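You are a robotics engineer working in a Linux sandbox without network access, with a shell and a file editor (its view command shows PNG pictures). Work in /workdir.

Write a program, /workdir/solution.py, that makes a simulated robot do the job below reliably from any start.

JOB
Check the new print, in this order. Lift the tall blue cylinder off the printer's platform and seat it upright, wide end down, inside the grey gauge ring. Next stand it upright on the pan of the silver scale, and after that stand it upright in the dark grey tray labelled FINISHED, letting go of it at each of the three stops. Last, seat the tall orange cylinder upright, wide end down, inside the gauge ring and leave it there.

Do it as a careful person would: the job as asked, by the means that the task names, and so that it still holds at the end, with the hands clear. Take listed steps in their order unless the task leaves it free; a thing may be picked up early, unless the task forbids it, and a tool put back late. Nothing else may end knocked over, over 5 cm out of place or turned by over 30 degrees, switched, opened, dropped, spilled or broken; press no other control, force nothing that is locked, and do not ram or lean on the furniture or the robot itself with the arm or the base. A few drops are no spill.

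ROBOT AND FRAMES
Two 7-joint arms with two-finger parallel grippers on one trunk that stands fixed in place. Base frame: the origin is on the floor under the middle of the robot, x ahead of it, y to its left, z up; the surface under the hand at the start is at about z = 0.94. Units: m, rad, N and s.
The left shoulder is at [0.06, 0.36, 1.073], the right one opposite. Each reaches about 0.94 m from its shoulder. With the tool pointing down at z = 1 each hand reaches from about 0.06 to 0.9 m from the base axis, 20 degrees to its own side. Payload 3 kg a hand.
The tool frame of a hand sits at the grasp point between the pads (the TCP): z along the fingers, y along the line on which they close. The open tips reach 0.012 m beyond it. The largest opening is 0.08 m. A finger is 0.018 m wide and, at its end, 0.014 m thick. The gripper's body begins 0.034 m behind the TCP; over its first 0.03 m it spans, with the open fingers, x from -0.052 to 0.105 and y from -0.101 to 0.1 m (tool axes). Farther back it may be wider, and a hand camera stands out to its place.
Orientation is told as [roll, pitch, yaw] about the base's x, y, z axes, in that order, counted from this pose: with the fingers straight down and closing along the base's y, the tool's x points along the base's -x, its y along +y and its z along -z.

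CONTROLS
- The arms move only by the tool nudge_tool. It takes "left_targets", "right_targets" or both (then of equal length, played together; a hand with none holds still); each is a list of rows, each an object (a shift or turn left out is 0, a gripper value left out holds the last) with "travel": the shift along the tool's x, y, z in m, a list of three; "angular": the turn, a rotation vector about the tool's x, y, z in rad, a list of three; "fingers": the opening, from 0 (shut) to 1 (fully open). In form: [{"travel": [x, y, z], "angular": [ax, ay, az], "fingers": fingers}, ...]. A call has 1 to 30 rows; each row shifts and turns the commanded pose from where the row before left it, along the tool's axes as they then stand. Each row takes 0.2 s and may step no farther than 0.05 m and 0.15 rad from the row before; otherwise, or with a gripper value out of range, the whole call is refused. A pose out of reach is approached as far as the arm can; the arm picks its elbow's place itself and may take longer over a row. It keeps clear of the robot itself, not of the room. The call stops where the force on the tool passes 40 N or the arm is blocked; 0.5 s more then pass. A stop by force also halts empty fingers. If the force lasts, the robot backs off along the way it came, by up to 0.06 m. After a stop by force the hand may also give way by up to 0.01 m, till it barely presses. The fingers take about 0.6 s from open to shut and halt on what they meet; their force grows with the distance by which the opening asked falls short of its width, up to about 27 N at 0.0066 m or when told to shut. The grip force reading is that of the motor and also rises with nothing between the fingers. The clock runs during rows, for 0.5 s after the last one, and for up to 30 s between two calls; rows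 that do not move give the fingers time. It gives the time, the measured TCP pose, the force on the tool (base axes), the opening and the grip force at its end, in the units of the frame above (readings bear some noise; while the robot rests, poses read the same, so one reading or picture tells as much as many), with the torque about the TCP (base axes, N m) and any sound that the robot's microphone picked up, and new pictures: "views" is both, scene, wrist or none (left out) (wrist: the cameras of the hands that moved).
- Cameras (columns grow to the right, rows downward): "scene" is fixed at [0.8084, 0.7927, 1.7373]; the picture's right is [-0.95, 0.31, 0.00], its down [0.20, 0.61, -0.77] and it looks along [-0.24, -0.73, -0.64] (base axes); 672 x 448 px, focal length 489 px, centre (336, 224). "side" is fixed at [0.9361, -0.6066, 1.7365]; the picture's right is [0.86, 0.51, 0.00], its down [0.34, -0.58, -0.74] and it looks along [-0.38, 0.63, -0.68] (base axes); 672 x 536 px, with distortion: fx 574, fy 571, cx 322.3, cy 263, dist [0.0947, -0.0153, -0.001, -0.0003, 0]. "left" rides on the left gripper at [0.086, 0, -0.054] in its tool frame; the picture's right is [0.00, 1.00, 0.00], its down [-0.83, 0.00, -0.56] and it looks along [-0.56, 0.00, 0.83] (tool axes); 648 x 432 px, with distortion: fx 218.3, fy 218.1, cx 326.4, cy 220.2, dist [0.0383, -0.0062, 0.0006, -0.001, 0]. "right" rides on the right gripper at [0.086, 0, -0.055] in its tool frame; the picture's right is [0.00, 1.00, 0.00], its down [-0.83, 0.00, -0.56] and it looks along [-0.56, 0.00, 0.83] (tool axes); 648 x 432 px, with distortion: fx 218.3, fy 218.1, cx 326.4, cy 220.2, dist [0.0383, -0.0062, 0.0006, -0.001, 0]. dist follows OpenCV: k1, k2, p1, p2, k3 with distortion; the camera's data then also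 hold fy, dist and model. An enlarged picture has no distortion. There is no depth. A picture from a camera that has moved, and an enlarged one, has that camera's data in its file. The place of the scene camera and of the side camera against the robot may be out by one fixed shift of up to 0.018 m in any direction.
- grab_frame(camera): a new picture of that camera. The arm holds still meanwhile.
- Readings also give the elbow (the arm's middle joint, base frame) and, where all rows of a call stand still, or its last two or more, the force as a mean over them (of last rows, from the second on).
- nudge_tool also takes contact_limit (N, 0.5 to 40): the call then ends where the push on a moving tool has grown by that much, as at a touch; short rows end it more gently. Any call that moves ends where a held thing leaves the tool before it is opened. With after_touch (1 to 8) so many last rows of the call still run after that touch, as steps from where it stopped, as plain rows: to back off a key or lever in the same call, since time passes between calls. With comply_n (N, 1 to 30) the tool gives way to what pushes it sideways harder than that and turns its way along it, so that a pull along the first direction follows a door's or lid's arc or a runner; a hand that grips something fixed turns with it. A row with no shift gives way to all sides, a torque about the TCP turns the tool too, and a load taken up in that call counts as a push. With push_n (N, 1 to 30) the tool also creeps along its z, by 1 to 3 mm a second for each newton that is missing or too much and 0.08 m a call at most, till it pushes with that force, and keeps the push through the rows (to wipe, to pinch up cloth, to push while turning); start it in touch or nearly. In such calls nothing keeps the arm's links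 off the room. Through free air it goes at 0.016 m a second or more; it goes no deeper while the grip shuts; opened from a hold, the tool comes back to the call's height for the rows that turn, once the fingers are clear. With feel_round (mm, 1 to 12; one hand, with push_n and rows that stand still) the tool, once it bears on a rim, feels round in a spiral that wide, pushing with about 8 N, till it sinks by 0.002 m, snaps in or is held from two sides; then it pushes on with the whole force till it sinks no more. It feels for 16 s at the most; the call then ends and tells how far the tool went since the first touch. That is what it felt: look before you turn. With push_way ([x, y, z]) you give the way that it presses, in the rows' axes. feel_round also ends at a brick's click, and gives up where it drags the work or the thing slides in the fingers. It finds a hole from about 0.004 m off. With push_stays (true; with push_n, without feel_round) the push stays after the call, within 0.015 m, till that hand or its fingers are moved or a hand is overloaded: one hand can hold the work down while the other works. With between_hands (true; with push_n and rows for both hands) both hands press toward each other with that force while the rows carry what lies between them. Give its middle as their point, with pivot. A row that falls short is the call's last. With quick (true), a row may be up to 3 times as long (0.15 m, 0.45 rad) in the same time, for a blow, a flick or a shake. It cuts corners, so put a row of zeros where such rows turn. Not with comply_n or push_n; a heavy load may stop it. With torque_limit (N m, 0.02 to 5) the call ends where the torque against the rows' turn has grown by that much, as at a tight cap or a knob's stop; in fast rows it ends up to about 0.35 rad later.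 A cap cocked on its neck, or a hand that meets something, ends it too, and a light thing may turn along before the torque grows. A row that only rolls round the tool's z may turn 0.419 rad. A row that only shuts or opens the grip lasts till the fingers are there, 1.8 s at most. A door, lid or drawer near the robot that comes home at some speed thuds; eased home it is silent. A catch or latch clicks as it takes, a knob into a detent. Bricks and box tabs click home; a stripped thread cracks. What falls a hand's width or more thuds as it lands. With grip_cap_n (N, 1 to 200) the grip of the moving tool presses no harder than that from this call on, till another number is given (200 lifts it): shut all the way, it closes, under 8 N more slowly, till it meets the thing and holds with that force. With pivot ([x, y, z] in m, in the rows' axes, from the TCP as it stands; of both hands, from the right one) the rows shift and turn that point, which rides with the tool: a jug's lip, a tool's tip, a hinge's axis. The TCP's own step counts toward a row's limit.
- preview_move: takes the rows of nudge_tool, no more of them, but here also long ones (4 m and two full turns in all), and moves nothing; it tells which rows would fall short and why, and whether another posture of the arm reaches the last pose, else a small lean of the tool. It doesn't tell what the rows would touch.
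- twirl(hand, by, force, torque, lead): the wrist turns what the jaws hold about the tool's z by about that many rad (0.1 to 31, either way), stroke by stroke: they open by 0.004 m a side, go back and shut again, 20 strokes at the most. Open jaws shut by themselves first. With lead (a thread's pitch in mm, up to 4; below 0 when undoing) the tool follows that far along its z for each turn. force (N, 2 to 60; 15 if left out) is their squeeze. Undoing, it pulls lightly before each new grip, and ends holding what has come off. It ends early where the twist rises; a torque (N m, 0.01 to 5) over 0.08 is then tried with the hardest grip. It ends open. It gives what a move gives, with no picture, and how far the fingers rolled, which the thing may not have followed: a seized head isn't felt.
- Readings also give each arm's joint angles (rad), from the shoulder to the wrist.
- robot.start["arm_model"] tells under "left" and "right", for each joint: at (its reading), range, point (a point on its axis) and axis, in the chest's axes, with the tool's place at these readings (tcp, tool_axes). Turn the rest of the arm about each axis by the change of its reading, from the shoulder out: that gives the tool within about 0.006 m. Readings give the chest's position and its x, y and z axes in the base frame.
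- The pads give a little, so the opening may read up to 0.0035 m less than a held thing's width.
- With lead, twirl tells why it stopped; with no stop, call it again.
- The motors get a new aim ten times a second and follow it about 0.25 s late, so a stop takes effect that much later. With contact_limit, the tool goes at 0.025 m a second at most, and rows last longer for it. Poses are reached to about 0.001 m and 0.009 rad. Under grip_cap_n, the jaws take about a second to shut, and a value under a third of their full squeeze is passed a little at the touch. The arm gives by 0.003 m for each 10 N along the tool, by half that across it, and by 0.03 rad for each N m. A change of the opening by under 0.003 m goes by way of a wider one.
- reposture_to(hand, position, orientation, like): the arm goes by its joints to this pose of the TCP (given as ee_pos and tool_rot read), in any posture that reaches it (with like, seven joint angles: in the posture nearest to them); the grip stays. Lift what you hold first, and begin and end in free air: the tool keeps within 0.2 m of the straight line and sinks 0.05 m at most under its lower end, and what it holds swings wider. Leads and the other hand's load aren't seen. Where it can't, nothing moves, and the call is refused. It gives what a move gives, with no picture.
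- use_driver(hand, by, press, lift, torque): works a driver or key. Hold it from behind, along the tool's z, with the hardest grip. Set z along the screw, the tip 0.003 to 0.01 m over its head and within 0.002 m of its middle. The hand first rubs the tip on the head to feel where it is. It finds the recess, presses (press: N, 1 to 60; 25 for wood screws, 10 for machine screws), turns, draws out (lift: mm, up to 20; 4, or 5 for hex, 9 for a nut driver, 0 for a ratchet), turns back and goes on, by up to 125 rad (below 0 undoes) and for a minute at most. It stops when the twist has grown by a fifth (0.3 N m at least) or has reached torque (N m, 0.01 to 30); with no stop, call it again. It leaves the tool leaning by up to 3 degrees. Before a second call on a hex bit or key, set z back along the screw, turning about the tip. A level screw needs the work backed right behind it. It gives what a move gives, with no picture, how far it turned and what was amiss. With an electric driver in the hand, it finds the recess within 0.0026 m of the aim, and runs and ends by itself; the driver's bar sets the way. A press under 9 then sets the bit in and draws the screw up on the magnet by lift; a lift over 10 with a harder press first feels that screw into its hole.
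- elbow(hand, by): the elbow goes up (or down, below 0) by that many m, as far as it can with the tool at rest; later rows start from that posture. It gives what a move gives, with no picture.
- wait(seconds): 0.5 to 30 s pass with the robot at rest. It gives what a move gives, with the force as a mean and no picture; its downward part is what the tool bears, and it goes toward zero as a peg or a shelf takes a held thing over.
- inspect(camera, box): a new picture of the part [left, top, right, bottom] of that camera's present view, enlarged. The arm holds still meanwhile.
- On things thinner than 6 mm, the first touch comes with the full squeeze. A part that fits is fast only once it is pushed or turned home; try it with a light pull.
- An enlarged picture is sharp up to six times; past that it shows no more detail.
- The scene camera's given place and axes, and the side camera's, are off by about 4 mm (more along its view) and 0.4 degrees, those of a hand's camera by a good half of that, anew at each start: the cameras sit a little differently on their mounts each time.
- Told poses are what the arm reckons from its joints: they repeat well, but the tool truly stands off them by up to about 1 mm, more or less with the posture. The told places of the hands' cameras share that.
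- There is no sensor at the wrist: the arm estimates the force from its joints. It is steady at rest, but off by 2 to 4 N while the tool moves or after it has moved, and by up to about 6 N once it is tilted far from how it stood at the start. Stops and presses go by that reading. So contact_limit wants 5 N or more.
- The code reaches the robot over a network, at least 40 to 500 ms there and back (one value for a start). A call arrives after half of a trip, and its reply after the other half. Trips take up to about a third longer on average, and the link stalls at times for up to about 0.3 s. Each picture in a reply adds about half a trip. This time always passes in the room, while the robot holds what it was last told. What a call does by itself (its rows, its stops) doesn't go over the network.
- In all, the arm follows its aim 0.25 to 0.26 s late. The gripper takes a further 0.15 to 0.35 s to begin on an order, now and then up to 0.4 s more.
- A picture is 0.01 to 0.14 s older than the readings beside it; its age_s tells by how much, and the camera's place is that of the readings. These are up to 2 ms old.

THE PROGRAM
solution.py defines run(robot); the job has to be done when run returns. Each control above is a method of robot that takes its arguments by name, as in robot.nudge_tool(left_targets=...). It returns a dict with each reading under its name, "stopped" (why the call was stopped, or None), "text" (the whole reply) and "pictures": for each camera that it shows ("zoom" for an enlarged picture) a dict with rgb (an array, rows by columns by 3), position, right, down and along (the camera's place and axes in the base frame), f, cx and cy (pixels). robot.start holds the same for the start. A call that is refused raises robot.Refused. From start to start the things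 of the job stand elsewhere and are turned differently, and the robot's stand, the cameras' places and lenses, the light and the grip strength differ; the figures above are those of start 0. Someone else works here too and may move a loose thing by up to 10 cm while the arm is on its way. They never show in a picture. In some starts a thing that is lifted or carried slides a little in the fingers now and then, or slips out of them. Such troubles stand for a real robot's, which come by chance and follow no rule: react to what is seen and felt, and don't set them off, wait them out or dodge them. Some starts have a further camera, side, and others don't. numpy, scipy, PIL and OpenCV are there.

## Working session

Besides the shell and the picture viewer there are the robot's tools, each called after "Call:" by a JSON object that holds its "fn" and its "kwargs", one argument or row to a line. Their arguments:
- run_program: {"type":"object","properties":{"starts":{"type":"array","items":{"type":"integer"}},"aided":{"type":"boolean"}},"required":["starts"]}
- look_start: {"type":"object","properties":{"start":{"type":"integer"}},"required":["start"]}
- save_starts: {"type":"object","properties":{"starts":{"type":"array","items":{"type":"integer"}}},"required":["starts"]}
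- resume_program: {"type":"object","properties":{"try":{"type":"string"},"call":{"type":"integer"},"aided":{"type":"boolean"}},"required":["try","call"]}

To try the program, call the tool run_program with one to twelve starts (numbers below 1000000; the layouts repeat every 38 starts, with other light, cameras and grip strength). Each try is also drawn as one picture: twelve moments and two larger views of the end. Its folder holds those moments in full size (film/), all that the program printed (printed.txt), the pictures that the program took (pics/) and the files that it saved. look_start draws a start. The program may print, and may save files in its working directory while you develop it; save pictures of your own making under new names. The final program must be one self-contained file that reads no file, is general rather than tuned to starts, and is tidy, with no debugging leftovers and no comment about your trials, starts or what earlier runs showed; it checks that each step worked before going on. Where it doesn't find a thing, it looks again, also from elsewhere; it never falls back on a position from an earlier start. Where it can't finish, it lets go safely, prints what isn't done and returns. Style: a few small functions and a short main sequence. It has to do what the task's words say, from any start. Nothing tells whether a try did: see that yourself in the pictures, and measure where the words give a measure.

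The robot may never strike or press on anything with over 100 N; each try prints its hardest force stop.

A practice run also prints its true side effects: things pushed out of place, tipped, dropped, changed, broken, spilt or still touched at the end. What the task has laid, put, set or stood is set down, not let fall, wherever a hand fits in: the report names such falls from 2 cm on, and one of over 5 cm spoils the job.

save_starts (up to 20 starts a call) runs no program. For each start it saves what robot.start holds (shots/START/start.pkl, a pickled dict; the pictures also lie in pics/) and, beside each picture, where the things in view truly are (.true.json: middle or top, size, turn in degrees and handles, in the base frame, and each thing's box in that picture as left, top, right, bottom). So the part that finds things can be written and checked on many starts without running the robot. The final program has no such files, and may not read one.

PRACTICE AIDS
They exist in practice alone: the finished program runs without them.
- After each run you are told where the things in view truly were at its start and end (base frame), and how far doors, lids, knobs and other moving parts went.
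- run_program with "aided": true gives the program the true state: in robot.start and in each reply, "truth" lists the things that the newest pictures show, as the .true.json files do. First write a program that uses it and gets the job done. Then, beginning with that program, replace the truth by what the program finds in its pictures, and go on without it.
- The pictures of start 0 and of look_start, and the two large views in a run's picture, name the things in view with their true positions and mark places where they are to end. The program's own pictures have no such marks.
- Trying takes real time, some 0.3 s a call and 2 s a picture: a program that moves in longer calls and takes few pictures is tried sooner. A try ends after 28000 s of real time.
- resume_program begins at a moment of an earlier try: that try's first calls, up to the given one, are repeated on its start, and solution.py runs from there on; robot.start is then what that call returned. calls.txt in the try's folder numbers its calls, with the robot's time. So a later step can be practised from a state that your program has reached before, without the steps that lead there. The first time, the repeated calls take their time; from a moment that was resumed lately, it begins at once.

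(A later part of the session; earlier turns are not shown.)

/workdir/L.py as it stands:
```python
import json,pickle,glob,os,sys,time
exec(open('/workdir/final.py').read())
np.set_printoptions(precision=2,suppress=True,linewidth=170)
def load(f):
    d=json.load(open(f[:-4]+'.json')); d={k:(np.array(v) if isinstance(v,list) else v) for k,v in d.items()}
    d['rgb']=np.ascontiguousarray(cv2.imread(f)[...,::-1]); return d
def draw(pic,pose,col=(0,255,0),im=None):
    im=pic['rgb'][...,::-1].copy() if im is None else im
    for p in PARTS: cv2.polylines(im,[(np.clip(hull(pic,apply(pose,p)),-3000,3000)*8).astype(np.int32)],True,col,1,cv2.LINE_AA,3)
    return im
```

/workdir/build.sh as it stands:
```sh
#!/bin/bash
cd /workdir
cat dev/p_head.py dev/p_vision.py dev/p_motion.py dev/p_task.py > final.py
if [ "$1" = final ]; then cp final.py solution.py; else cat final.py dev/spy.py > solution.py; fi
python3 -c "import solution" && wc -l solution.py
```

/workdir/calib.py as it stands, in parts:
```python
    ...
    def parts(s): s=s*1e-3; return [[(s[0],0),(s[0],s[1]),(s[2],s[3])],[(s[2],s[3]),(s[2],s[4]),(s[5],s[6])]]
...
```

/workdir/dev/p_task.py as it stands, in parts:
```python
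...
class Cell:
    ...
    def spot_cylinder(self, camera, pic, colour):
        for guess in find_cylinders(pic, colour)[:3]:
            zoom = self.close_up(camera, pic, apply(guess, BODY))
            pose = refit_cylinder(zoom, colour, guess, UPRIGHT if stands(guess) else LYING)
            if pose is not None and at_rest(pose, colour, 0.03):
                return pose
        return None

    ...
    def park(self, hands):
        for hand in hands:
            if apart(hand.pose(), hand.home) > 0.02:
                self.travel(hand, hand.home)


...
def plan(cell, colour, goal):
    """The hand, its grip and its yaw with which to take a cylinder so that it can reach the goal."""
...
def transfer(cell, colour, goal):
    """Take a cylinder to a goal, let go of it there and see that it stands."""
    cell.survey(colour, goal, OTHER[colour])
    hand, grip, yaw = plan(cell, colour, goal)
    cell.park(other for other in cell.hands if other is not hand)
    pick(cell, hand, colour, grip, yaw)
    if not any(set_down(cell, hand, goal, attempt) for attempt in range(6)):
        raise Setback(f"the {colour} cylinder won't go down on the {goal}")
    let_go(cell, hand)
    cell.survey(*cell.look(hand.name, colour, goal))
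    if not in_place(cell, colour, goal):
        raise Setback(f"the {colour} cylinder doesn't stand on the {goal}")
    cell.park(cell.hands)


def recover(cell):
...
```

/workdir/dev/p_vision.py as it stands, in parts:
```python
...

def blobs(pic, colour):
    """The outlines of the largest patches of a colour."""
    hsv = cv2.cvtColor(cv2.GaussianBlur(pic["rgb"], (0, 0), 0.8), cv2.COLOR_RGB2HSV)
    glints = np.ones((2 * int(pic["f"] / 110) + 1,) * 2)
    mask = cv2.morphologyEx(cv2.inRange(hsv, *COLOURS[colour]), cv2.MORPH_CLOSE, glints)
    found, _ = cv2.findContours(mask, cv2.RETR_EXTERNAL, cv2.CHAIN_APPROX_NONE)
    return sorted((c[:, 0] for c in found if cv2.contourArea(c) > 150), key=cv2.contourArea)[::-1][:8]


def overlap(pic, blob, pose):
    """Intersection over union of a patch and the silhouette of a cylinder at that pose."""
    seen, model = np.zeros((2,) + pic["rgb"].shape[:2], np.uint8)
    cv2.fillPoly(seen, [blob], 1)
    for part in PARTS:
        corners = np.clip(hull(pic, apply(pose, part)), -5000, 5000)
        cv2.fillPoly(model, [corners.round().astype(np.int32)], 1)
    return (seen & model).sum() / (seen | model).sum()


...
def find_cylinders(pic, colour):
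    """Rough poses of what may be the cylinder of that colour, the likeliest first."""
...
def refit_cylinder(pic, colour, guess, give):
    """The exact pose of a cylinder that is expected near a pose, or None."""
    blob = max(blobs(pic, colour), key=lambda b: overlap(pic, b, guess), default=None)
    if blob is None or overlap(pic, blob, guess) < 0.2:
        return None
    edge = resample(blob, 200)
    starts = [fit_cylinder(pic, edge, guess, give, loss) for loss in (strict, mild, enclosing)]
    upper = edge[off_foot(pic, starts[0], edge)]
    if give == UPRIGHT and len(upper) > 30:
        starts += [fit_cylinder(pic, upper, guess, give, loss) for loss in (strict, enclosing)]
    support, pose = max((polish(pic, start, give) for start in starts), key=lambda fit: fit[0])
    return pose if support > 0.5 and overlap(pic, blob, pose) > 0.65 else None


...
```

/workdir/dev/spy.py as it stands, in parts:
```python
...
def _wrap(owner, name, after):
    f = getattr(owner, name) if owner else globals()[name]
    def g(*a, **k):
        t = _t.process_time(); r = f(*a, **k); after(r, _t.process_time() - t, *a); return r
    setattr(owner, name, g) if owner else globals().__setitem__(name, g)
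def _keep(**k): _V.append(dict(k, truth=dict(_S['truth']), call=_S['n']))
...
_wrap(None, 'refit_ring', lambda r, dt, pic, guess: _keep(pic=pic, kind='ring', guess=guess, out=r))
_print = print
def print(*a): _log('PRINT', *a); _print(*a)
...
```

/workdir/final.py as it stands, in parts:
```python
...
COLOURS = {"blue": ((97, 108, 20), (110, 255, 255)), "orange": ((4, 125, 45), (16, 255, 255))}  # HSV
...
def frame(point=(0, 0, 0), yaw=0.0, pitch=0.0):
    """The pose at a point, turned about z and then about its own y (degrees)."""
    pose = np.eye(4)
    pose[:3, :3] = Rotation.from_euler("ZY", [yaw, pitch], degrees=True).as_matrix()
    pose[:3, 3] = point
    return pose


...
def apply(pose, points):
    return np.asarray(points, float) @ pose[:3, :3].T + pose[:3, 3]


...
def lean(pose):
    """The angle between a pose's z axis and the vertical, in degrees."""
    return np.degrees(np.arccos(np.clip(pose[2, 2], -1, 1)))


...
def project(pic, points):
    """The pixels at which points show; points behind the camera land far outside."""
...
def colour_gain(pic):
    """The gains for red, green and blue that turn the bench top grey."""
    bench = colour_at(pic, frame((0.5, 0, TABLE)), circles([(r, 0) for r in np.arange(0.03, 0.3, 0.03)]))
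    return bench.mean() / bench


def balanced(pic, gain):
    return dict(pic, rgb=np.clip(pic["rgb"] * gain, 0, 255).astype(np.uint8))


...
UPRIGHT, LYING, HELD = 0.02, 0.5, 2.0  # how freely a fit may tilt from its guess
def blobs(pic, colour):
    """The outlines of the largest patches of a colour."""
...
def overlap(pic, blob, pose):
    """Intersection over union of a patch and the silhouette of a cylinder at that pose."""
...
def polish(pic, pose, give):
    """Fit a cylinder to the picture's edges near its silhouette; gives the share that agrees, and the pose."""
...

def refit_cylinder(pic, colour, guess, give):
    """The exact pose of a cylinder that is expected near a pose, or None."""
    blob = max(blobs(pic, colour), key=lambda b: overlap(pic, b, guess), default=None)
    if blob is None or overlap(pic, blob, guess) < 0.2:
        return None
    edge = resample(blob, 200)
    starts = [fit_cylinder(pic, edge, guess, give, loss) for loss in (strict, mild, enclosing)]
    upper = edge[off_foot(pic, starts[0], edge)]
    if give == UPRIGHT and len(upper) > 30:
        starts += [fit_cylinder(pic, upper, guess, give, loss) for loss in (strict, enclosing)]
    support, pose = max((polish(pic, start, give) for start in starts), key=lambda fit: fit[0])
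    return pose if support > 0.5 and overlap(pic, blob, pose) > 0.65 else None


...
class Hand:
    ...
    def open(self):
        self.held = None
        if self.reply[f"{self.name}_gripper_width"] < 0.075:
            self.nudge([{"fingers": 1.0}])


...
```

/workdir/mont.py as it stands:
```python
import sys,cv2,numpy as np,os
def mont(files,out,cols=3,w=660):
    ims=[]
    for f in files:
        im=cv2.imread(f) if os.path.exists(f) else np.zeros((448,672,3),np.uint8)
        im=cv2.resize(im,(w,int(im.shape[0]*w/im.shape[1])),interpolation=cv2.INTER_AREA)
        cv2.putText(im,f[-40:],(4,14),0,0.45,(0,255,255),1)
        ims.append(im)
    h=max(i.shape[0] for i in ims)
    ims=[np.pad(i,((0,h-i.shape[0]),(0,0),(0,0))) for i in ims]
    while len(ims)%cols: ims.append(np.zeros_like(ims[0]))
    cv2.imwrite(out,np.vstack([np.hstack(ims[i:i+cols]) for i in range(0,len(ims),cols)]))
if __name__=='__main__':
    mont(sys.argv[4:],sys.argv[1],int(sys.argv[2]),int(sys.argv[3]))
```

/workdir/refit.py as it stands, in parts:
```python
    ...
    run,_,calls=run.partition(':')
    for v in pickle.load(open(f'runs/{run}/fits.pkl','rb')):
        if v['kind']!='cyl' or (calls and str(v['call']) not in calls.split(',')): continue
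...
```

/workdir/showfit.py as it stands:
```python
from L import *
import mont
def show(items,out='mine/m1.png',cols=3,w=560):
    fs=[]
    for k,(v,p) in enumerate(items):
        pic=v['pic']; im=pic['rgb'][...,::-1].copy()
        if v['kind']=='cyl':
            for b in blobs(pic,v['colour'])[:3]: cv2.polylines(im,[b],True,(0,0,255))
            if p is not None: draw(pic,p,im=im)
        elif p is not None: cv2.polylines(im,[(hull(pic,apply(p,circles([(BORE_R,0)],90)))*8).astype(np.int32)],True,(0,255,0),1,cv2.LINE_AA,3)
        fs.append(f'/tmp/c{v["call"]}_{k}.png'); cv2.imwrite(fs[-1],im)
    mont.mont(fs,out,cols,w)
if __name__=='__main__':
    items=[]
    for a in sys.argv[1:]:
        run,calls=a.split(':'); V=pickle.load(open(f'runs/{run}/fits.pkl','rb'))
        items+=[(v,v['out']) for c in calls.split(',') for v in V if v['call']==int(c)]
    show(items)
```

View /workdir/runs/014_start5/film.png

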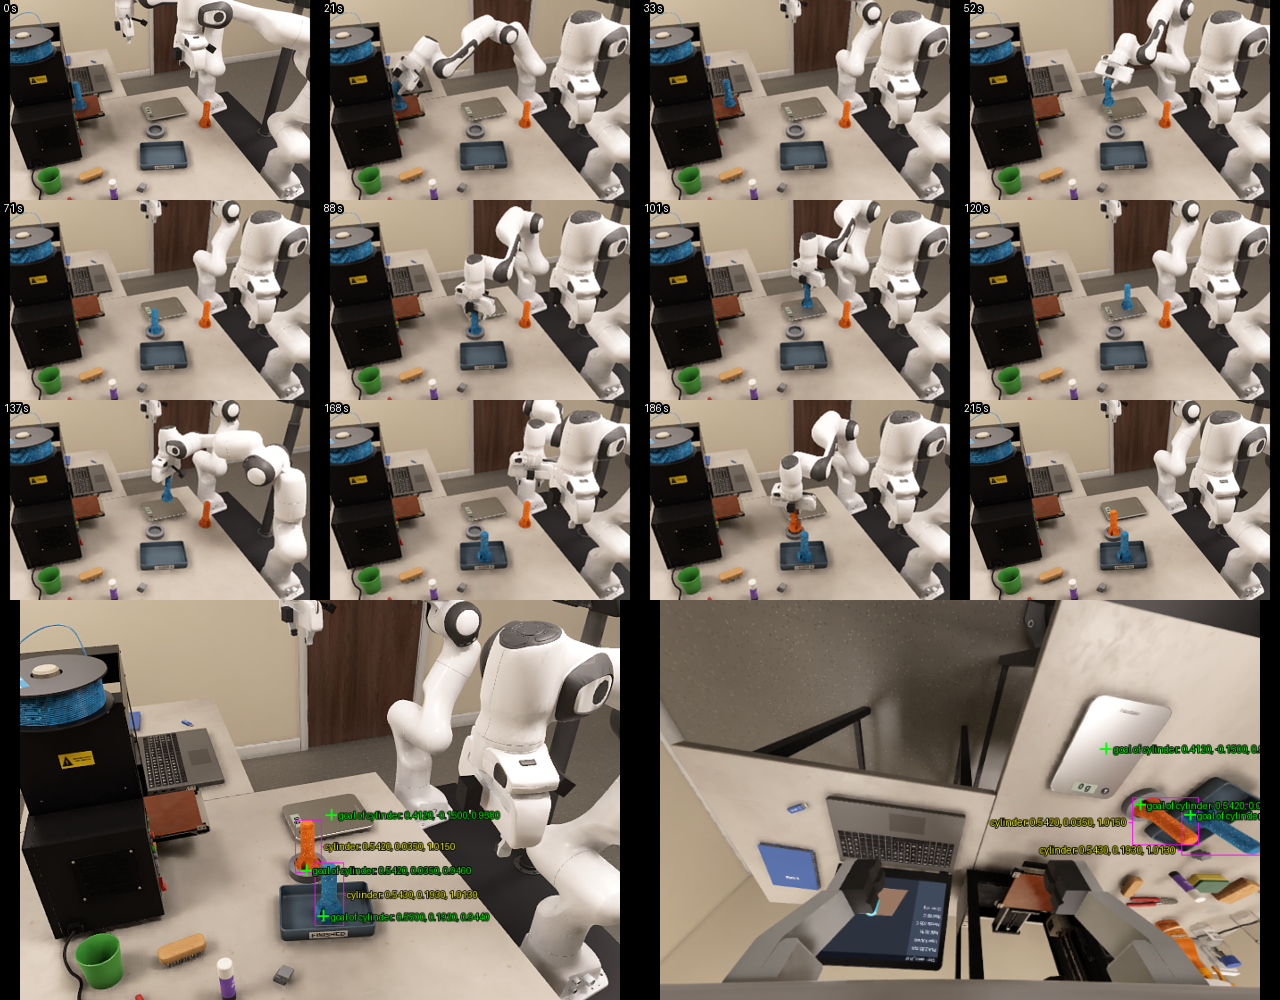

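```bash
cd /workdir && P=runs/014_start6/pics; python3 mont.py mine/m1.png 3 560 $P/102_right.png $P/107_right.png $P/110_left.png $P/114_right.png $P/121_right.png $P/128_left.png; cat > /tmp/t.py <<'E'
from L import *
P='runs/014_start6/pics/'
for f,cam in (('102_right','right'),('107_right','right'),('110_left','left'),('114_right','right'),('121_right','right'),('128_left','left')):
    g=colour_gain(load(P+'000_'+cam+'.png')); pic=balanced(load(P+f+'.png'),g)
    hsv=cv2.cvtColor(cv2.GaussianBlur(pic['rgb'],(0,0),.8),cv2.COLOR_RGB2HSV)
    pose=frame((.501,.146,.944))
    px=project(pic,apply(pose,[[0,0,h] for h in (.02,.06,.1,.13)])).astype(int)
    tr=project(pic,apply(pose,[[0,.06,0],[.05,0,0],[0,-.06,0],[-.05,0,0]])).astype(int)
    print(f,g,[hsv[min(y,431),min(x,647)].tolist() for x,y in px],'tray',[hsv[min(y,431),min(x,647)].tolist() for x,y in tr],[(int(cv2.contourArea(b)),round(overlap(pic,b,pose),2)) for b in blobs(pic,'blue')])
E
PYTHONPATH=. python3 /tmp/t.py
```

```text
Traceback (most recent call last):
  File "/tmp/t.py", line 1, in <module>
    from L import *
  File "/workdir/L.py", line 2, in <module>
    exec(open('/workdir/final.py').read())
    ~~~~^^^^^^^^^^^^^^^^^^^^^^^^^^^^^^^^^^
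  File "<string>", line 7, in <module>
ModuleNotFoundError: No module named 'cv2'
```

View /workdir/mine/m1.png

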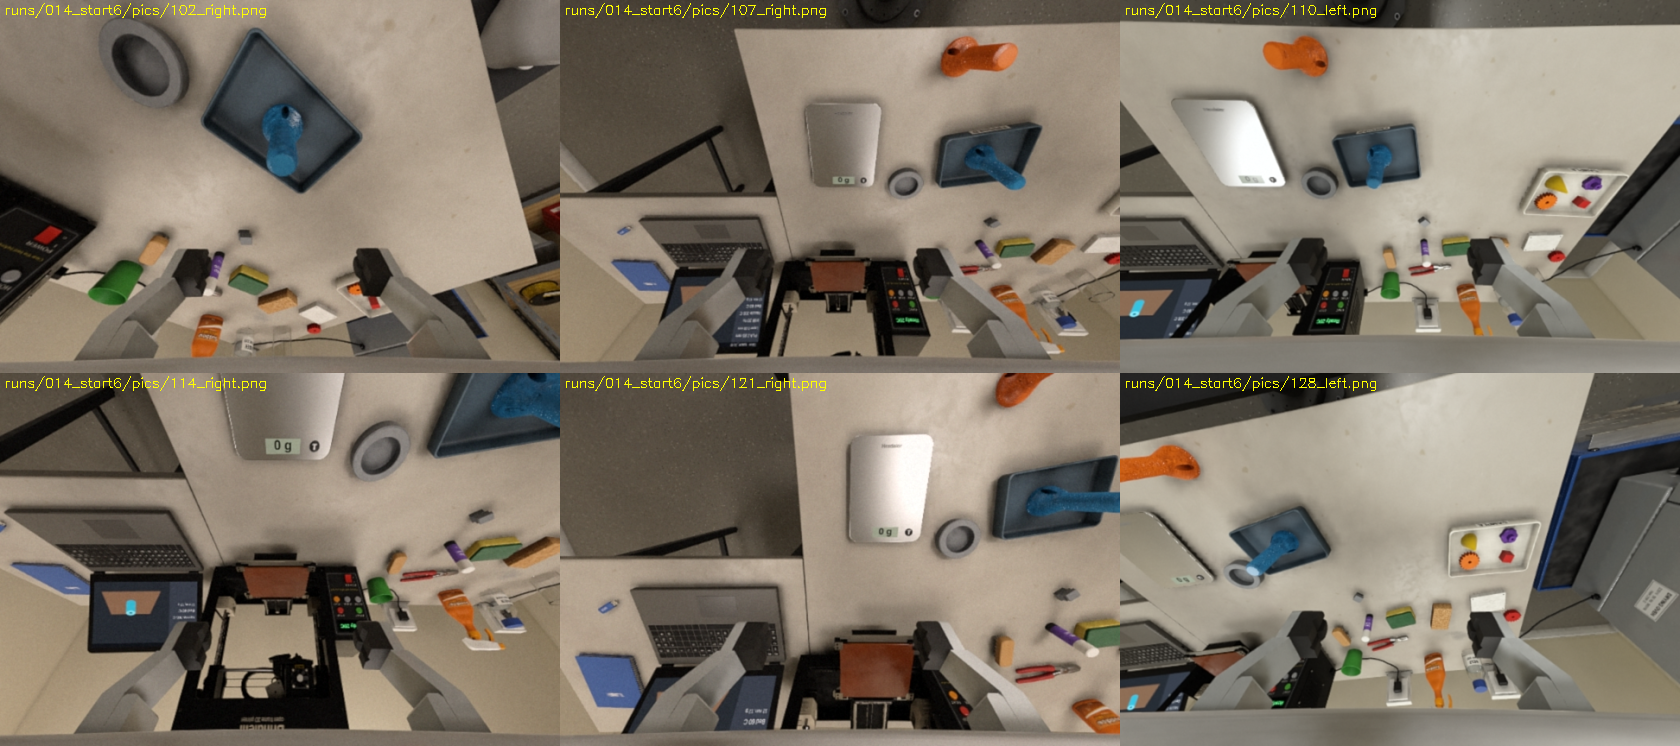

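```bash
cd /workdir && cp /tmp/t.py t_.py && python3 t_.py
```

```text
102_right [0.9  0.99 1.13] [[104, 200, 102], [104, 189, 108], [104, 185, 120], [103, 189, 147]] tray [[107, 80, 96], [106, 73, 59], [106, 85, 96], [107, 88, 67]] [(4047, np.float64(0.7))]
107_right [0.9  0.99 1.13] [[105, 198, 102], [104, 198, 94], [104, 193, 91], [103, 193, 140]] tray [[106, 84, 85], [107, 85, 57], [106, 93, 93], [104, 96, 61]] [(2163, np.float64(0.73))]
110_left [0.94 0.99 1.09] [[104, 197, 123], [104, 193, 123], [104, 187, 120], [103, 171, 154]] tray [[106, 82, 112], [104, 169, 110], [106, 77, 93], [106, 92, 75]] [(1375, np.float64(0.64)), (196, np.float64(0.0))]
114_right [0.9  0.99 1.13] [[104, 198, 111], [104, 199, 86], [105, 179, 100], [103, 195, 111]] tray [[104, 196, 113], [106, 84, 64], [106, 92, 97], [21, 28, 127]] [(4651, np.float64(0.76)), (183, np.float64(0.0))]
121_right [0.9  0.99 1.13] [[104, 192, 97], [104, 193, 90], [104, 194, 96], [104, 196, 116]] tray [[105, 193, 90], [108, 83, 68], [106, 95, 105], [105, 86, 65]] [(2987, np.float64(0.9))]
128_left [0.94 0.99 1.09] [[104, 200, 112], [104, 190, 130], [103, 182, 144], [106, 92, 238]] tray [[106, 86, 104], [106, 70, 76], [106, 81, 107], [106, 74, 86]] [(1495, np.float64(0.76)), (1231, np.float64(0.0)), (182, np.float64(0.0))]
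```

```bash
cd /workdir && df -h . | tail -1; sed -n 1,14p runs/014_start4/log.txt | cut -c1-230; for s in 0 1 2 4; do echo == $s; grep -E "PLAN|PRINT|False|preview|None" runs/014_start$s/log.txt | cut -c1-200; grep -c NONE runs/014_start$s/log.txt; done; grep -h hold runs/014*/log.txt | cut -c1-100
```

```text
/dev/vda        252G  2.3G   79G   3% /
[2 0s] look right blue:(909.9,-216.1,1050.7) err(-0.1,0.9,6.7)  ring:(580.0,-30.0,964.0) err(0.0,-0.0,0.0) orange:NONE 1.4s
[4 0s] look left orange:NONE 1.5s
[7 5s] look right orange:(275.2,117.9,943.4) err(-2.1,1.1,3.4)  1.4s
[8 5s] PLAN blue ring right tilt 45 yaw 10 0.4s
[12 15s] look right blue:(906.9,-217.7,1045.0) err(-3.2,-0.6,1.0)  1.3s
[15 18s] look right blue:(906.1,-217.8,1045.0) err(-3.8,-0.6,1.0)  1.3s
[16 23s]   move right (906.0,-217.3,1156.8) F (-1.9,-1.2,-1.8) w 0.0802  
[21 32s] look right ring:(580.0,-32.5,964.0) err(0.0,-2.5,0.0) 0.2s
[23 32s] ring (579.2,-31.5,964.3)err(-0.8,-1.5,0.3)
[26 35s] hold tcp in cyl (-0.3,0.8,111.8) tilt 44.8 lean 0.3 err(-2.7,-2.6,0.5) 
[28 43s]   move right (582.2,-28.4,1059.3) F (-2.4,-2.6,-0.7) w 0.0319 STOP 26 (right hand): touch; the commanded pose now lies on the row's line, as far along a 
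[28 43s] set_down True foot (582.8,-28.8,947.5) yaw 32 clear 0.173
[32 47s] look right blue:(582.2,-28.2,947.2) err(-2.8,-2.1,1.2)  ring:(582.5,-30.0,964.0) err(-2.5,-4.0,0.0) 1.5s
[35 53s] look right blue:(583.2,-25.4,951.3) err(-1.9,0.7,5.3)  scale:(480.0,-195.0,958.0) err(-0.0,5.0,0.0) orange:NONE 3.7s
== 0
[4 0s]   preview right hand would fall short: row 5 (row 5: the arm is stretched; short by 0.011 m and 0.0 rad; another posture of the arm reaches the last pose)
[5 0s] PLAN blue ring right tilt 50 yaw 9 0.4s
[35 46s] PLAN blue scale right tilt 10 yaw 30 0.4s
[62 88s] PLAN blue tray left tilt 10 yaw -52 0.4s
[89 134s] PLAN orange ring right tilt 10 yaw 59 0.7s
3
== 1
[5 0s] PLAN blue ring right tilt 45 yaw 10 0.4s
[36 43s] PLAN blue scale right tilt 0 yaw 35 0.3s
[63 85s] PLAN blue tray right tilt 0 yaw 24 0.3s
[90 127s] PLAN orange ring right tilt 30 yaw 65 0.6s
4
== 2
[8 6s] PLAN blue ring right tilt 45 yaw 13 0.4s
[38 53s] PLAN blue scale left tilt 0 yaw -33 0.4s
[65 99s] PLAN blue tray left tilt 10 yaw -52 0.4s
[92 144s] PLAN orange ring left tilt 0 yaw -35 0.6s
5
== 4
[8 5s] PLAN blue ring right tilt 45 yaw 10 0.4s
[38 53s] PLAN blue scale right tilt 0 yaw 33 0.4s
[42 64s] PRINT Trying again: the blue cylinder isn't where it was.
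[49 72s] PLAN blue scale right tilt 0 yaw 33 0.4s
[76 120s] PLAN blue tray left tilt 10 yaw -54 0.4s
[103 168s] PLAN orange ring right tilt 0 yaw 66 0.7s
7
[23 29s] hold tcp in cyl (-0.5,1.2,111.9) tilt 50.1 lean 0.9 err(-0.9,-2.4,-1.4) truetilt 1
[50 74s] hold tcp in cyl (-0.1,1.4,112.4) tilt 10.0 lean 0.3 err(-0.5,-2.0,-1.9) 
[77 118s] hold tcp in cyl (1.4,0.1,111.0) tilt 10.0 lean 0.0 err(1.3,-0.3,2.3) 
[106 159s] hold tcp in cyl (-1.9,1.8,114.9) tilt 10.1 lean 0.4 err(-0.4,-1.7,-2.8) 
[23 26s] hold tcp in cyl (0.1,1.5,112.9) tilt 45.2 lean 0.3 err(0.5,0.3,0.3) 
[51 72s] hold tcp in cyl (0.6,0.7,112.6) tilt 0.5 lean 0.3 err(0.7,0.3,1.9) 
[78 111s] hold tcp in cyl (1.1,0.8,111.3) tilt 0.7 lean 0.8 err(0.8,0.1,1.2) truetilt 1
[107 155s] hold tcp in cyl (-1.0,0.9,111.8) tilt 30.2 lean 0.3 err(0.8,0.2,0.7) 
[26 34s] hold tcp in cyl (-0.3,0.4,112.0) tilt 44.8 lean 0.2 err(0.4,-0.2,0.8) 
[53 83s] hold tcp in cyl (0.6,-3.8,111.2) tilt 0.3 lean 0.6 err(3.4,-0.7,-1.0) truetilt 1
[80 128s] hold tcp in cyl (0.2,-2.6,111.1) tilt 10.2 lean 0.8 err(3.7,1.7,-0.5) truetilt 1
[109 170s] hold tcp in cyl (0.8,-2.6,113.5) tilt 0.6 lean 0.5 err(3.6,1.8,-2.5) truetilt 1
[26 35s] hold tcp in cyl (-0.3,0.8,111.8) tilt 44.8 lean 0.3 err(-2.7,-2.6,0.5) 
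[64 104s] hold tcp in cyl (0.5,0.1,111.8) tilt 0.3 lean 0.2 err(-1.4,-1.1,5.2) 
[91 152s] hold tcp in cyl (0.8,-1.8,113.9) tilt 9.3 lean 0.6 err(-2.6,3.0,2.7) 
[120 196s] hold tcp in cyl (1.2,0.4,111.3) tilt 0.3 lean 0.3 err(-0.8,-1.6,5.0) 
[44 54s] hold tcp in cyl (0.7,1.2,112.9) tilt 45.0 lean 0.3 err(-2.4,-3.4,-2.2) 
[71 99s] hold tcp in cyl (0.8,-0.0,112.6) tilt 0.1 lean 0.2 err(-2.1,-2.5,0.3) 
[98 143s] hold tcp in cyl (1.4,-2.8,111.6) tilt 0.5 lean 0.5 err(3.0,0.8,-0.7) 
[128 184s] hold tcp in cyl (1.7,0.7,111.8) tilt 0.3 lean 0.3 err(-1.9,-3.8,1.2) 
[138 196s] hold tcp in cyl (0.5,1.4,113.6) tilt 0.4 lean 1.1 err(-3.1,-1.6,-1.0) 
[26 30s] hold tcp in cyl (0.9,1.9,113.0) tilt 45.3 lean 0.5 err(3.3,0.8,1.1) truetilt 1
[53 76s] hold tcp in cyl (-0.5,1.4,111.9) tilt 0.9 lean 0.9 err(4.3,0.9,-0.6) truetilt 1
[79 117s] hold tcp in cyl (0.7,1.8,111.2) tilt 0.1 lean 0.1 err(3.4,1.5,-1.6) 
[141 209s] hold tcp in cyl (0.2,1.3,112.1) tilt 0.1 lean 0.1 err(3.5,1.1,-0.6) 
```

```bash
cd /workdir && sed -n 14,26p runs/014_start4/log.txt | cut -c1-230; python3 showfit.py 014_start4:42,41 ; ls runs/014_start4/pics/*.png | sed -n 22,34p
```

```text
[35 53s] look right blue:(583.2,-25.4,951.3) err(-1.9,0.7,5.3)  scale:(480.0,-195.0,958.0) err(-0.0,5.0,0.0) orange:NONE 3.7s
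[37 53s] look left orange:(275.0,117.2,944.6) err(-1.9,0.2,4.6)  1.2s
[38 53s] PLAN blue scale right tilt 0 yaw 33 0.4s
[42 64s] look right blue:NONE 2.1s
[42 64s] PRINT Trying again: the blue cylinder isn't where it was.
[46 72s] look right blue:(583.6,-25.1,951.2) err(-1.6,1.0,5.2)  scale:(480.0,-195.0,958.0) err(-0.0,5.0,0.0) orange:NONE 3.2s
[48 72s] look left orange:(275.1,117.2,944.6) err(-1.8,0.2,4.6)  1.4s
[49 72s] PLAN blue scale right tilt 0 yaw 33 0.4s
[52 83s] look right blue:(586.9,-26.5,948.2) err(1.3,-0.6,2.2)  1.2s
[55 86s] look right blue:(584.5,-27.9,951.1) err(-0.8,-1.9,5.1)  0.9s
[56 92s]   move right (584.8,-27.9,1063.2) F (-2.1,-0.6,-0.1) w 0.0802  
[61 99s] look right scale:(482.5,-202.5,958.0) err(2.5,-2.5,0.0) 1.9s
[64 104s] hold tcp in cyl (0.5,0.1,111.8) tilt 0.3 lean 0.2 err(-1.4,-1.1,5.2) 
runs/014_start4/pics/042_right.png
runs/014_start4/pics/043_zoom.png
runs/014_start4/pics/044_left.png
runs/014_start4/pics/045_zoom.png
runs/014_start4/pics/049_right.png
runs/014_start4/pics/050_zoom.png
runs/014_start4/pics/051_zoom.png
runs/014_start4/pics/056_right.png
runs/014_start4/pics/057_zoom.png
runs/014_start4/pics/058_left.png
runs/014_start4/pics/059_zoom.png
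runs/014_start4/pics/063_right.png
runs/014_start4/pics/064_zoom.png
```

```bash
cd /workdir && python3 refit.py 014_start4:42,41,52,55
```

```text
014_start4 41 b U None [49, 50, 48, 47, 47] 0.95 1.2s
014_start4 42 b L None [23, 24, 28] 0.62 0.7s
014_start4 52 b U [ 1.3 -0.6  2.2] 0.5/0 [50, 52, 51, 48, 48] 0.95 1.3s
014_start4 55 b U [-0.8 -1.9  5.1] 0.3/0 [33, 81, 80, 82, 81] 0.87 1.2s
4 fits
```

View /workdir/mine/m1.png

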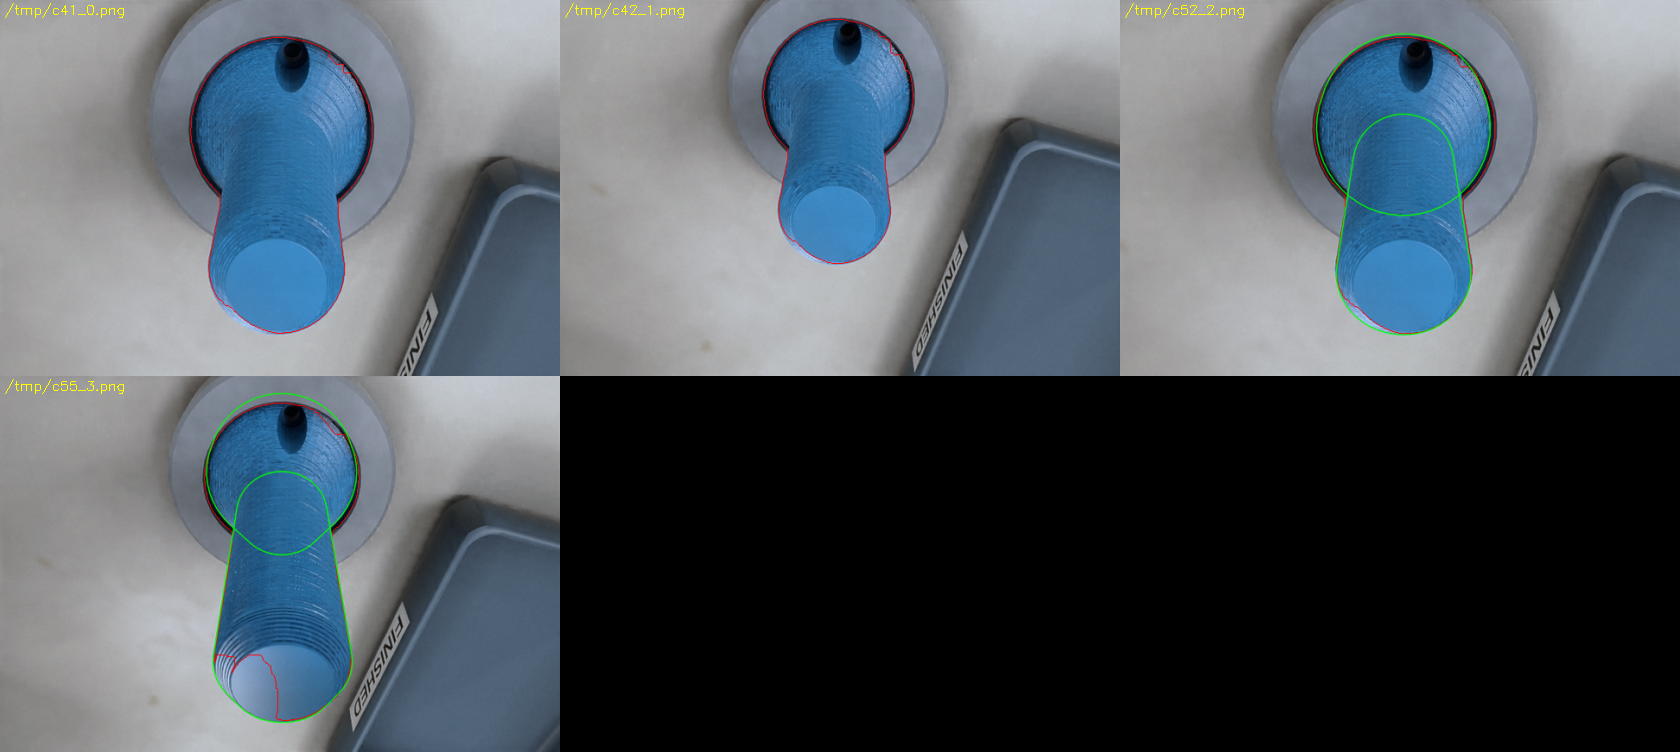

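```bash
cd /workdir && cat > ev2.py <<'E'
from L import *
import multiprocessing as mp
np.set_printoptions(precision=1,suppress=True)
def variant(k):
    src=open('final.py').read()
    src=src.replace("    support, pose = max((polish(pic, start, give) for start in starts), key=lambda fit: fit[0])",
      "    p2=dict(pic,rgb=pic['rgb']-%f*pic['rgb'].mean(2,keepdims=True)); P=[polish(p2, start, give) for start in starts]; support,pose=max(P,key=lambda f:f[0]); INFO[:]=[support,overlap(pic,blob,pose)]; return pose"%k)
    g={'INFO':[]}; exec(src,g); return g
G={k:variant(k) for k in (0,.6,.85)}
def job(run):
    out=[]
    for v in pickle.load(open(f'runs/{run}/fits.pkl','rb')):
        if v['kind']!='cyl' or 'cyl' not in v['truth']: continue
        a=v['args'][0]; give=UPRIGHT if a<.03 else HELD if a in(.3,2.) else LYING; row=[]
        for k,g in G.items():
            g['INFO'][:]=[0,0]; p=g['refit_cylinder'](v['pic'],v['colour'],v['guess'],give)
            if p is None: row.append([0,0,99,99,99,99]); continue
            c=apply(p,[0,0,.069]); t=min(v['truth']['cyl'],key=lambda t:np.linalg.norm(c-t['centre']))
            row.append([*g['INFO'],*((c-t['centre'])*1e3),abs(lean(p)-t['tilt'])])
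        out.append((run,v['call'],v['colour'],give,np.array(row)))
    return out
if __name__=='__main__':
    with mp.Pool(2) as p: R=sum(p.map(job,sys.argv[1:],1),[])
    pickle.dump(R,open('/tmp/R.pkl','wb'))
E
time OMP_NUM_THREADS=1 python3 ev2.py 014_start0 014_start1 014_start2 014_start4 014_start5 014_start6
cat > t_.py <<'E'
import pickle,numpy as np
np.set_printoptions(precision=2,suppress=True,linewidth=200)
R=pickle.load(open('/tmp/R.pkl','rb')); A=np.array([r[4] for r in R]); e=np.linalg.norm(A[...,2:5],axis=2); ok=(e<15).all(1)&(A[...,5]<20).all(1)
print(len(R),ok.sum(),'support pct',np.percentile(A[ok,:,0],[0,5,25,50],axis=0).T,'err mean/max',e[ok].mean(0),e[ok].max(0),'tilt',A[ok,:,5].mean(0))
for r,ee,o in zip(R,e,ok):
    if not o or r[4][:,0].min()<.66 or np.ptp(r[4][:,2:5],axis=0).max()>2.5: print(r[:4],r[4][:,0],r[4][:,1],ee,r[4][:,5])
E
python3 t_.py
```

```text
162 153 support pct [[0.5  0.65 0.84 0.91]
 [0.51 0.64 0.87 0.94]
 [0.38 0.5  0.87 0.95]] err mean/max [3.52 3.5  3.72] [6.79 6.83 8.84] tilt [0.22 0.22 0.21]
('014_start0', 38, 'blue', 0.02) [0.77 0.74 0.48] [0.83 0.84 0.86] [2.65 2.5  8.29] [0.07 0.13 0.19]
('014_start0', 112, 'orange', 0.02) [0.74 0.74 0.53] [0.8  0.8  0.78] [2.68 2.68 6.52] [0.05 0.05 0.15]
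('014_start1', 33, 'orange', 0.02) [0.68 0.66 0.49] [0.58 0.58 0.73] [345.52 345.37 679.21] [0.18 0.14 0.01]
('014_start1', 39, 'blue', 0.02) [0.51 0.52 0.5 ] [0.96 0.96 0.95] [3.89 4.16 6.9 ] [0.55 0.5  0.29]
('014_start1', 78, 'blue', 2.0) [0.87 0.82 0.64] [0.86 0.88 0.92] [1.51 0.88 1.6 ] [0.2  0.03 0.13]
('014_start2', 3, 'orange', 0.02) [0.41 0.36 0.4 ] [0.63 0.62 0.62] [341.45 341.41 341.43] [0.08 0.07 0.04]
('014_start2', 41, 'blue', 0.02) [0.62 0.58 0.5 ] [0.96 0.97 0.96] [4.88 5.41 7.76] [0.34 0.43 0.19]
('014_start2', 109, 'orange', 2.0) [0.8  0.89 0.74] [0.95 0.9  0.96] [4.7  3.75 5.13] [0.48 0.64 0.35]
('014_start2', 115, 'orange', 0.02) [0.76 0.64 0.59] [0.95 0.95 0.96] [5.15 5.48 6.12] [0.4  0.4  0.57]
('014_start4', 4, 'orange', 0.02) [0.34 0.41 0.37] [0.6 0.6 0.6] [581.14 580.36 579.81] [0.03 0.04 0.02]
('014_start4', 41, 'blue', 0.02) [0.5  0.54 0.49] [0.95 0.95 0.95] [2.43 2.33 3.77] [0.46 0.44 0.03]
('014_start4', 42, 'blue', 0.5) [0.28 0.27 0.26] [0.62 0.62 0.7 ] [32.18 31.97 56.63] [87.66 87.32 97.16]
('014_start4', 52, 'blue', 0.02) [0.52 0.53 0.48] [0.95 0.95 0.95] [2.6  2.24 3.45] [0.48 0.38 0.17]
('014_start4', 126, 'orange', 0.02) [0.57 0.56 0.49] [0.94 0.94 0.94] [3.25 3.21 1.74] [0.48 0.47 0.19]
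('014_start5', 3, 'orange', 0.02) [0.45 0.4  0.48] [0.68 0.68 0.68] [263.78 263.75 263.99] [0.   0.06 0.02]
('014_start5', 59, 'blue', 0.02) [0.69 0.69 0.49] [0.95 0.95 0.95] [3.27 3.11 3.3 ] [0.5  0.46 0.33]
('014_start5', 62, 'blue', 0.02) [0.59 0.6  0.4 ] [0.93 0.93 0.94] [3.09 2.84 2.2 ] [0.36 0.37 0.23]
('014_start5', 71, 'blue', 2.0) [0.84 0.85 0.61] [0.86 0.85 0.92] [3.27 3.37 4.32] [0.22 0.32 0.53]
('014_start5', 107, 'orange', 0.02) [0.36 0.33 0.37] [0.4  0.59 0.39] [513.05 462.85 516.22] [0.08 0.07 0.13]
('014_start5', 144, 'orange', 0.02) [0.52 0.51 0.55] [0.95 0.95 0.94] [2.14 2.14 7.46] [0.65 0.61 0.07]
('014_start6', 3, 'orange', 0.02) [0.5  0.41 0.37] [0.67 0.67 0.67] [372.85 372.77 376.3 ] [0.07 0.07 0.07]
('014_start6', 41, 'blue', 0.02) [0.67 0.7  0.52] [0.96 0.96 0.95] [4.94 5.04 8.84] [0.55 0.51 0.29]
('014_start6', 44, 'blue', 0.02) [0.79 0.7  0.38] [0.88 0.89 0.89] [4.48 5.21 6.81] [0.25 0.4  0.21]
('014_start6', 105, 'blue', 0.02) [0.41 0.33 0.43] [0.55 0.57 0.57] [165.18 125.9  122.34] [0.05 0.14 0.08]
('014_start6', 108, 'blue', 0.5) [0.33 0.32 0.35] [0.37 0.6  0.6 ] [273.9   11.05   7.92] [110.08  94.87  95.08]
('014_start6', 147, 'orange', 0.02) [0.62 0.64 0.46] [0.95 0.95 0.95] [5.43 5.49 7.43] [0.46 0.44 0.26]
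real	3m57.441s
user	7m33.510s
sys	0m3.167s
```

```bash
cd /workdir && python3 - <<'E'
import re
p='dev/p_vision.py'; s=open(p).read()
a=s.index('def blobs('); b=s.index('def overlap(')
s=s[:a]+'''def blobs(pic, colour):
    """The outlines of the largest patches of a colour, with and without their paler parts."""
    hsv = cv2.cvtColor(cv2.GaussianBlur(pic["rgb"], (0, 0), 0.8), cv2.COLOR_RGB2HSV)
    glints = np.ones((2 * int(pic["f"] / 110) + 1,) * 2)
    low, high = np.array(COLOURS[colour])
    found = {}
    for purer in (40, 0):
        mask = cv2.morphologyEx(cv2.inRange(hsv, low + [0, purer, 0], high), cv2.MORPH_CLOSE, glints)
        for blob in cv2.findContours(mask, cv2.RETR_EXTERNAL, cv2.CHAIN_APPROX_NONE)[0]:
            if cv2.contourArea(blob) > 150:
                found[tuple(np.floor_divide(cv2.boundingRect(blob), 2 * len(glints)))] = blob[:, 0]
    return sorted(found.values(), key=cv2.contourArea)[::-1][:12]


'''+s[b:]
s=s.replace("return pose if support > 0.5 and overlap(pic, blob, pose) > 0.65 else None","return pose if support + overlap(pic, blob, pose) > 1.35 else None")
open(p,'w').write(s)
p='dev/p_task.py'; s=open(p).read()
s=s.replace("find_cylinders(pic, colour)[:3]","find_cylinders(pic, colour)[:4]")
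s=s.replace("""    hand, grip, yaw = plan(cell, colour, goal)
    cell.park(other for other in cell.hands if other is not hand)
""","""    cell.park(cell.hands)
    hand, grip, yaw = plan(cell, colour, goal)
""")
open(p,'w').write(s)
p='dev/spy.py'; s=open(p).read()
s=s.replace("_print = print","_wrap(None, 'find_cylinders', lambda r, dt, pic, col: _keep(pic=pic, kind='find', colour=col, out=r))\n_wrap(None, 'find_flat', lambda r, dt, pic, name, last=None: _keep(pic=pic, kind='flat', name=name, last=last, out=r))\n_print = print")
open(p,'w').write(s)
E
./build.sh; cat > t_.py <<'E'
from L import *
P='runs/014_start6/pics/'
for f,cam in (('102_right','right'),('107_right','right'),('110_left','left'),('114_right','right'),('121_right','right'),('128_left','left')):
    g=colour_gain(load(P+'000_'+cam+'.png')); pic=balanced(load(P+f+'.png'),g); t=time.time()
    print(f,len(blobs(pic,'blue')),[(p[:3,3].round(3).tolist(),round(lean(p))) for p in find_cylinders(pic,'blue')],round(time.time()-t,1))
E
python3 t_.py
```

```text
812 solution.py
102_right 2 [([0.505, 0.149, 0.938], 0)] 0.3
107_right 2 [([0.506, 0.156, 0.932], 0), ([0.474, 0.096, 1.009], 90), ([0.546, 0.227, 0.986], 96)] 0.2
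110_left 3 [([0.508, 0.14, 0.923], 0), ([0.485, 0.147, 0.95], 97)] 0.2
114_right 3 [] 0.4
121_right 1 [([0.501, 0.119, 0.972], 0), ([0.502, 0.092, 1.0], 92)] 0.1
128_left 4 [([0.512, 0.12, 0.906], 0), ([0.489, 0.171, 0.971], 93), ([0.489, 0.167, 0.967], 0), ([0.468, 0.218, 1.032], 96), ([0.555, 0.025, 0.928], 96)] 0.3
```

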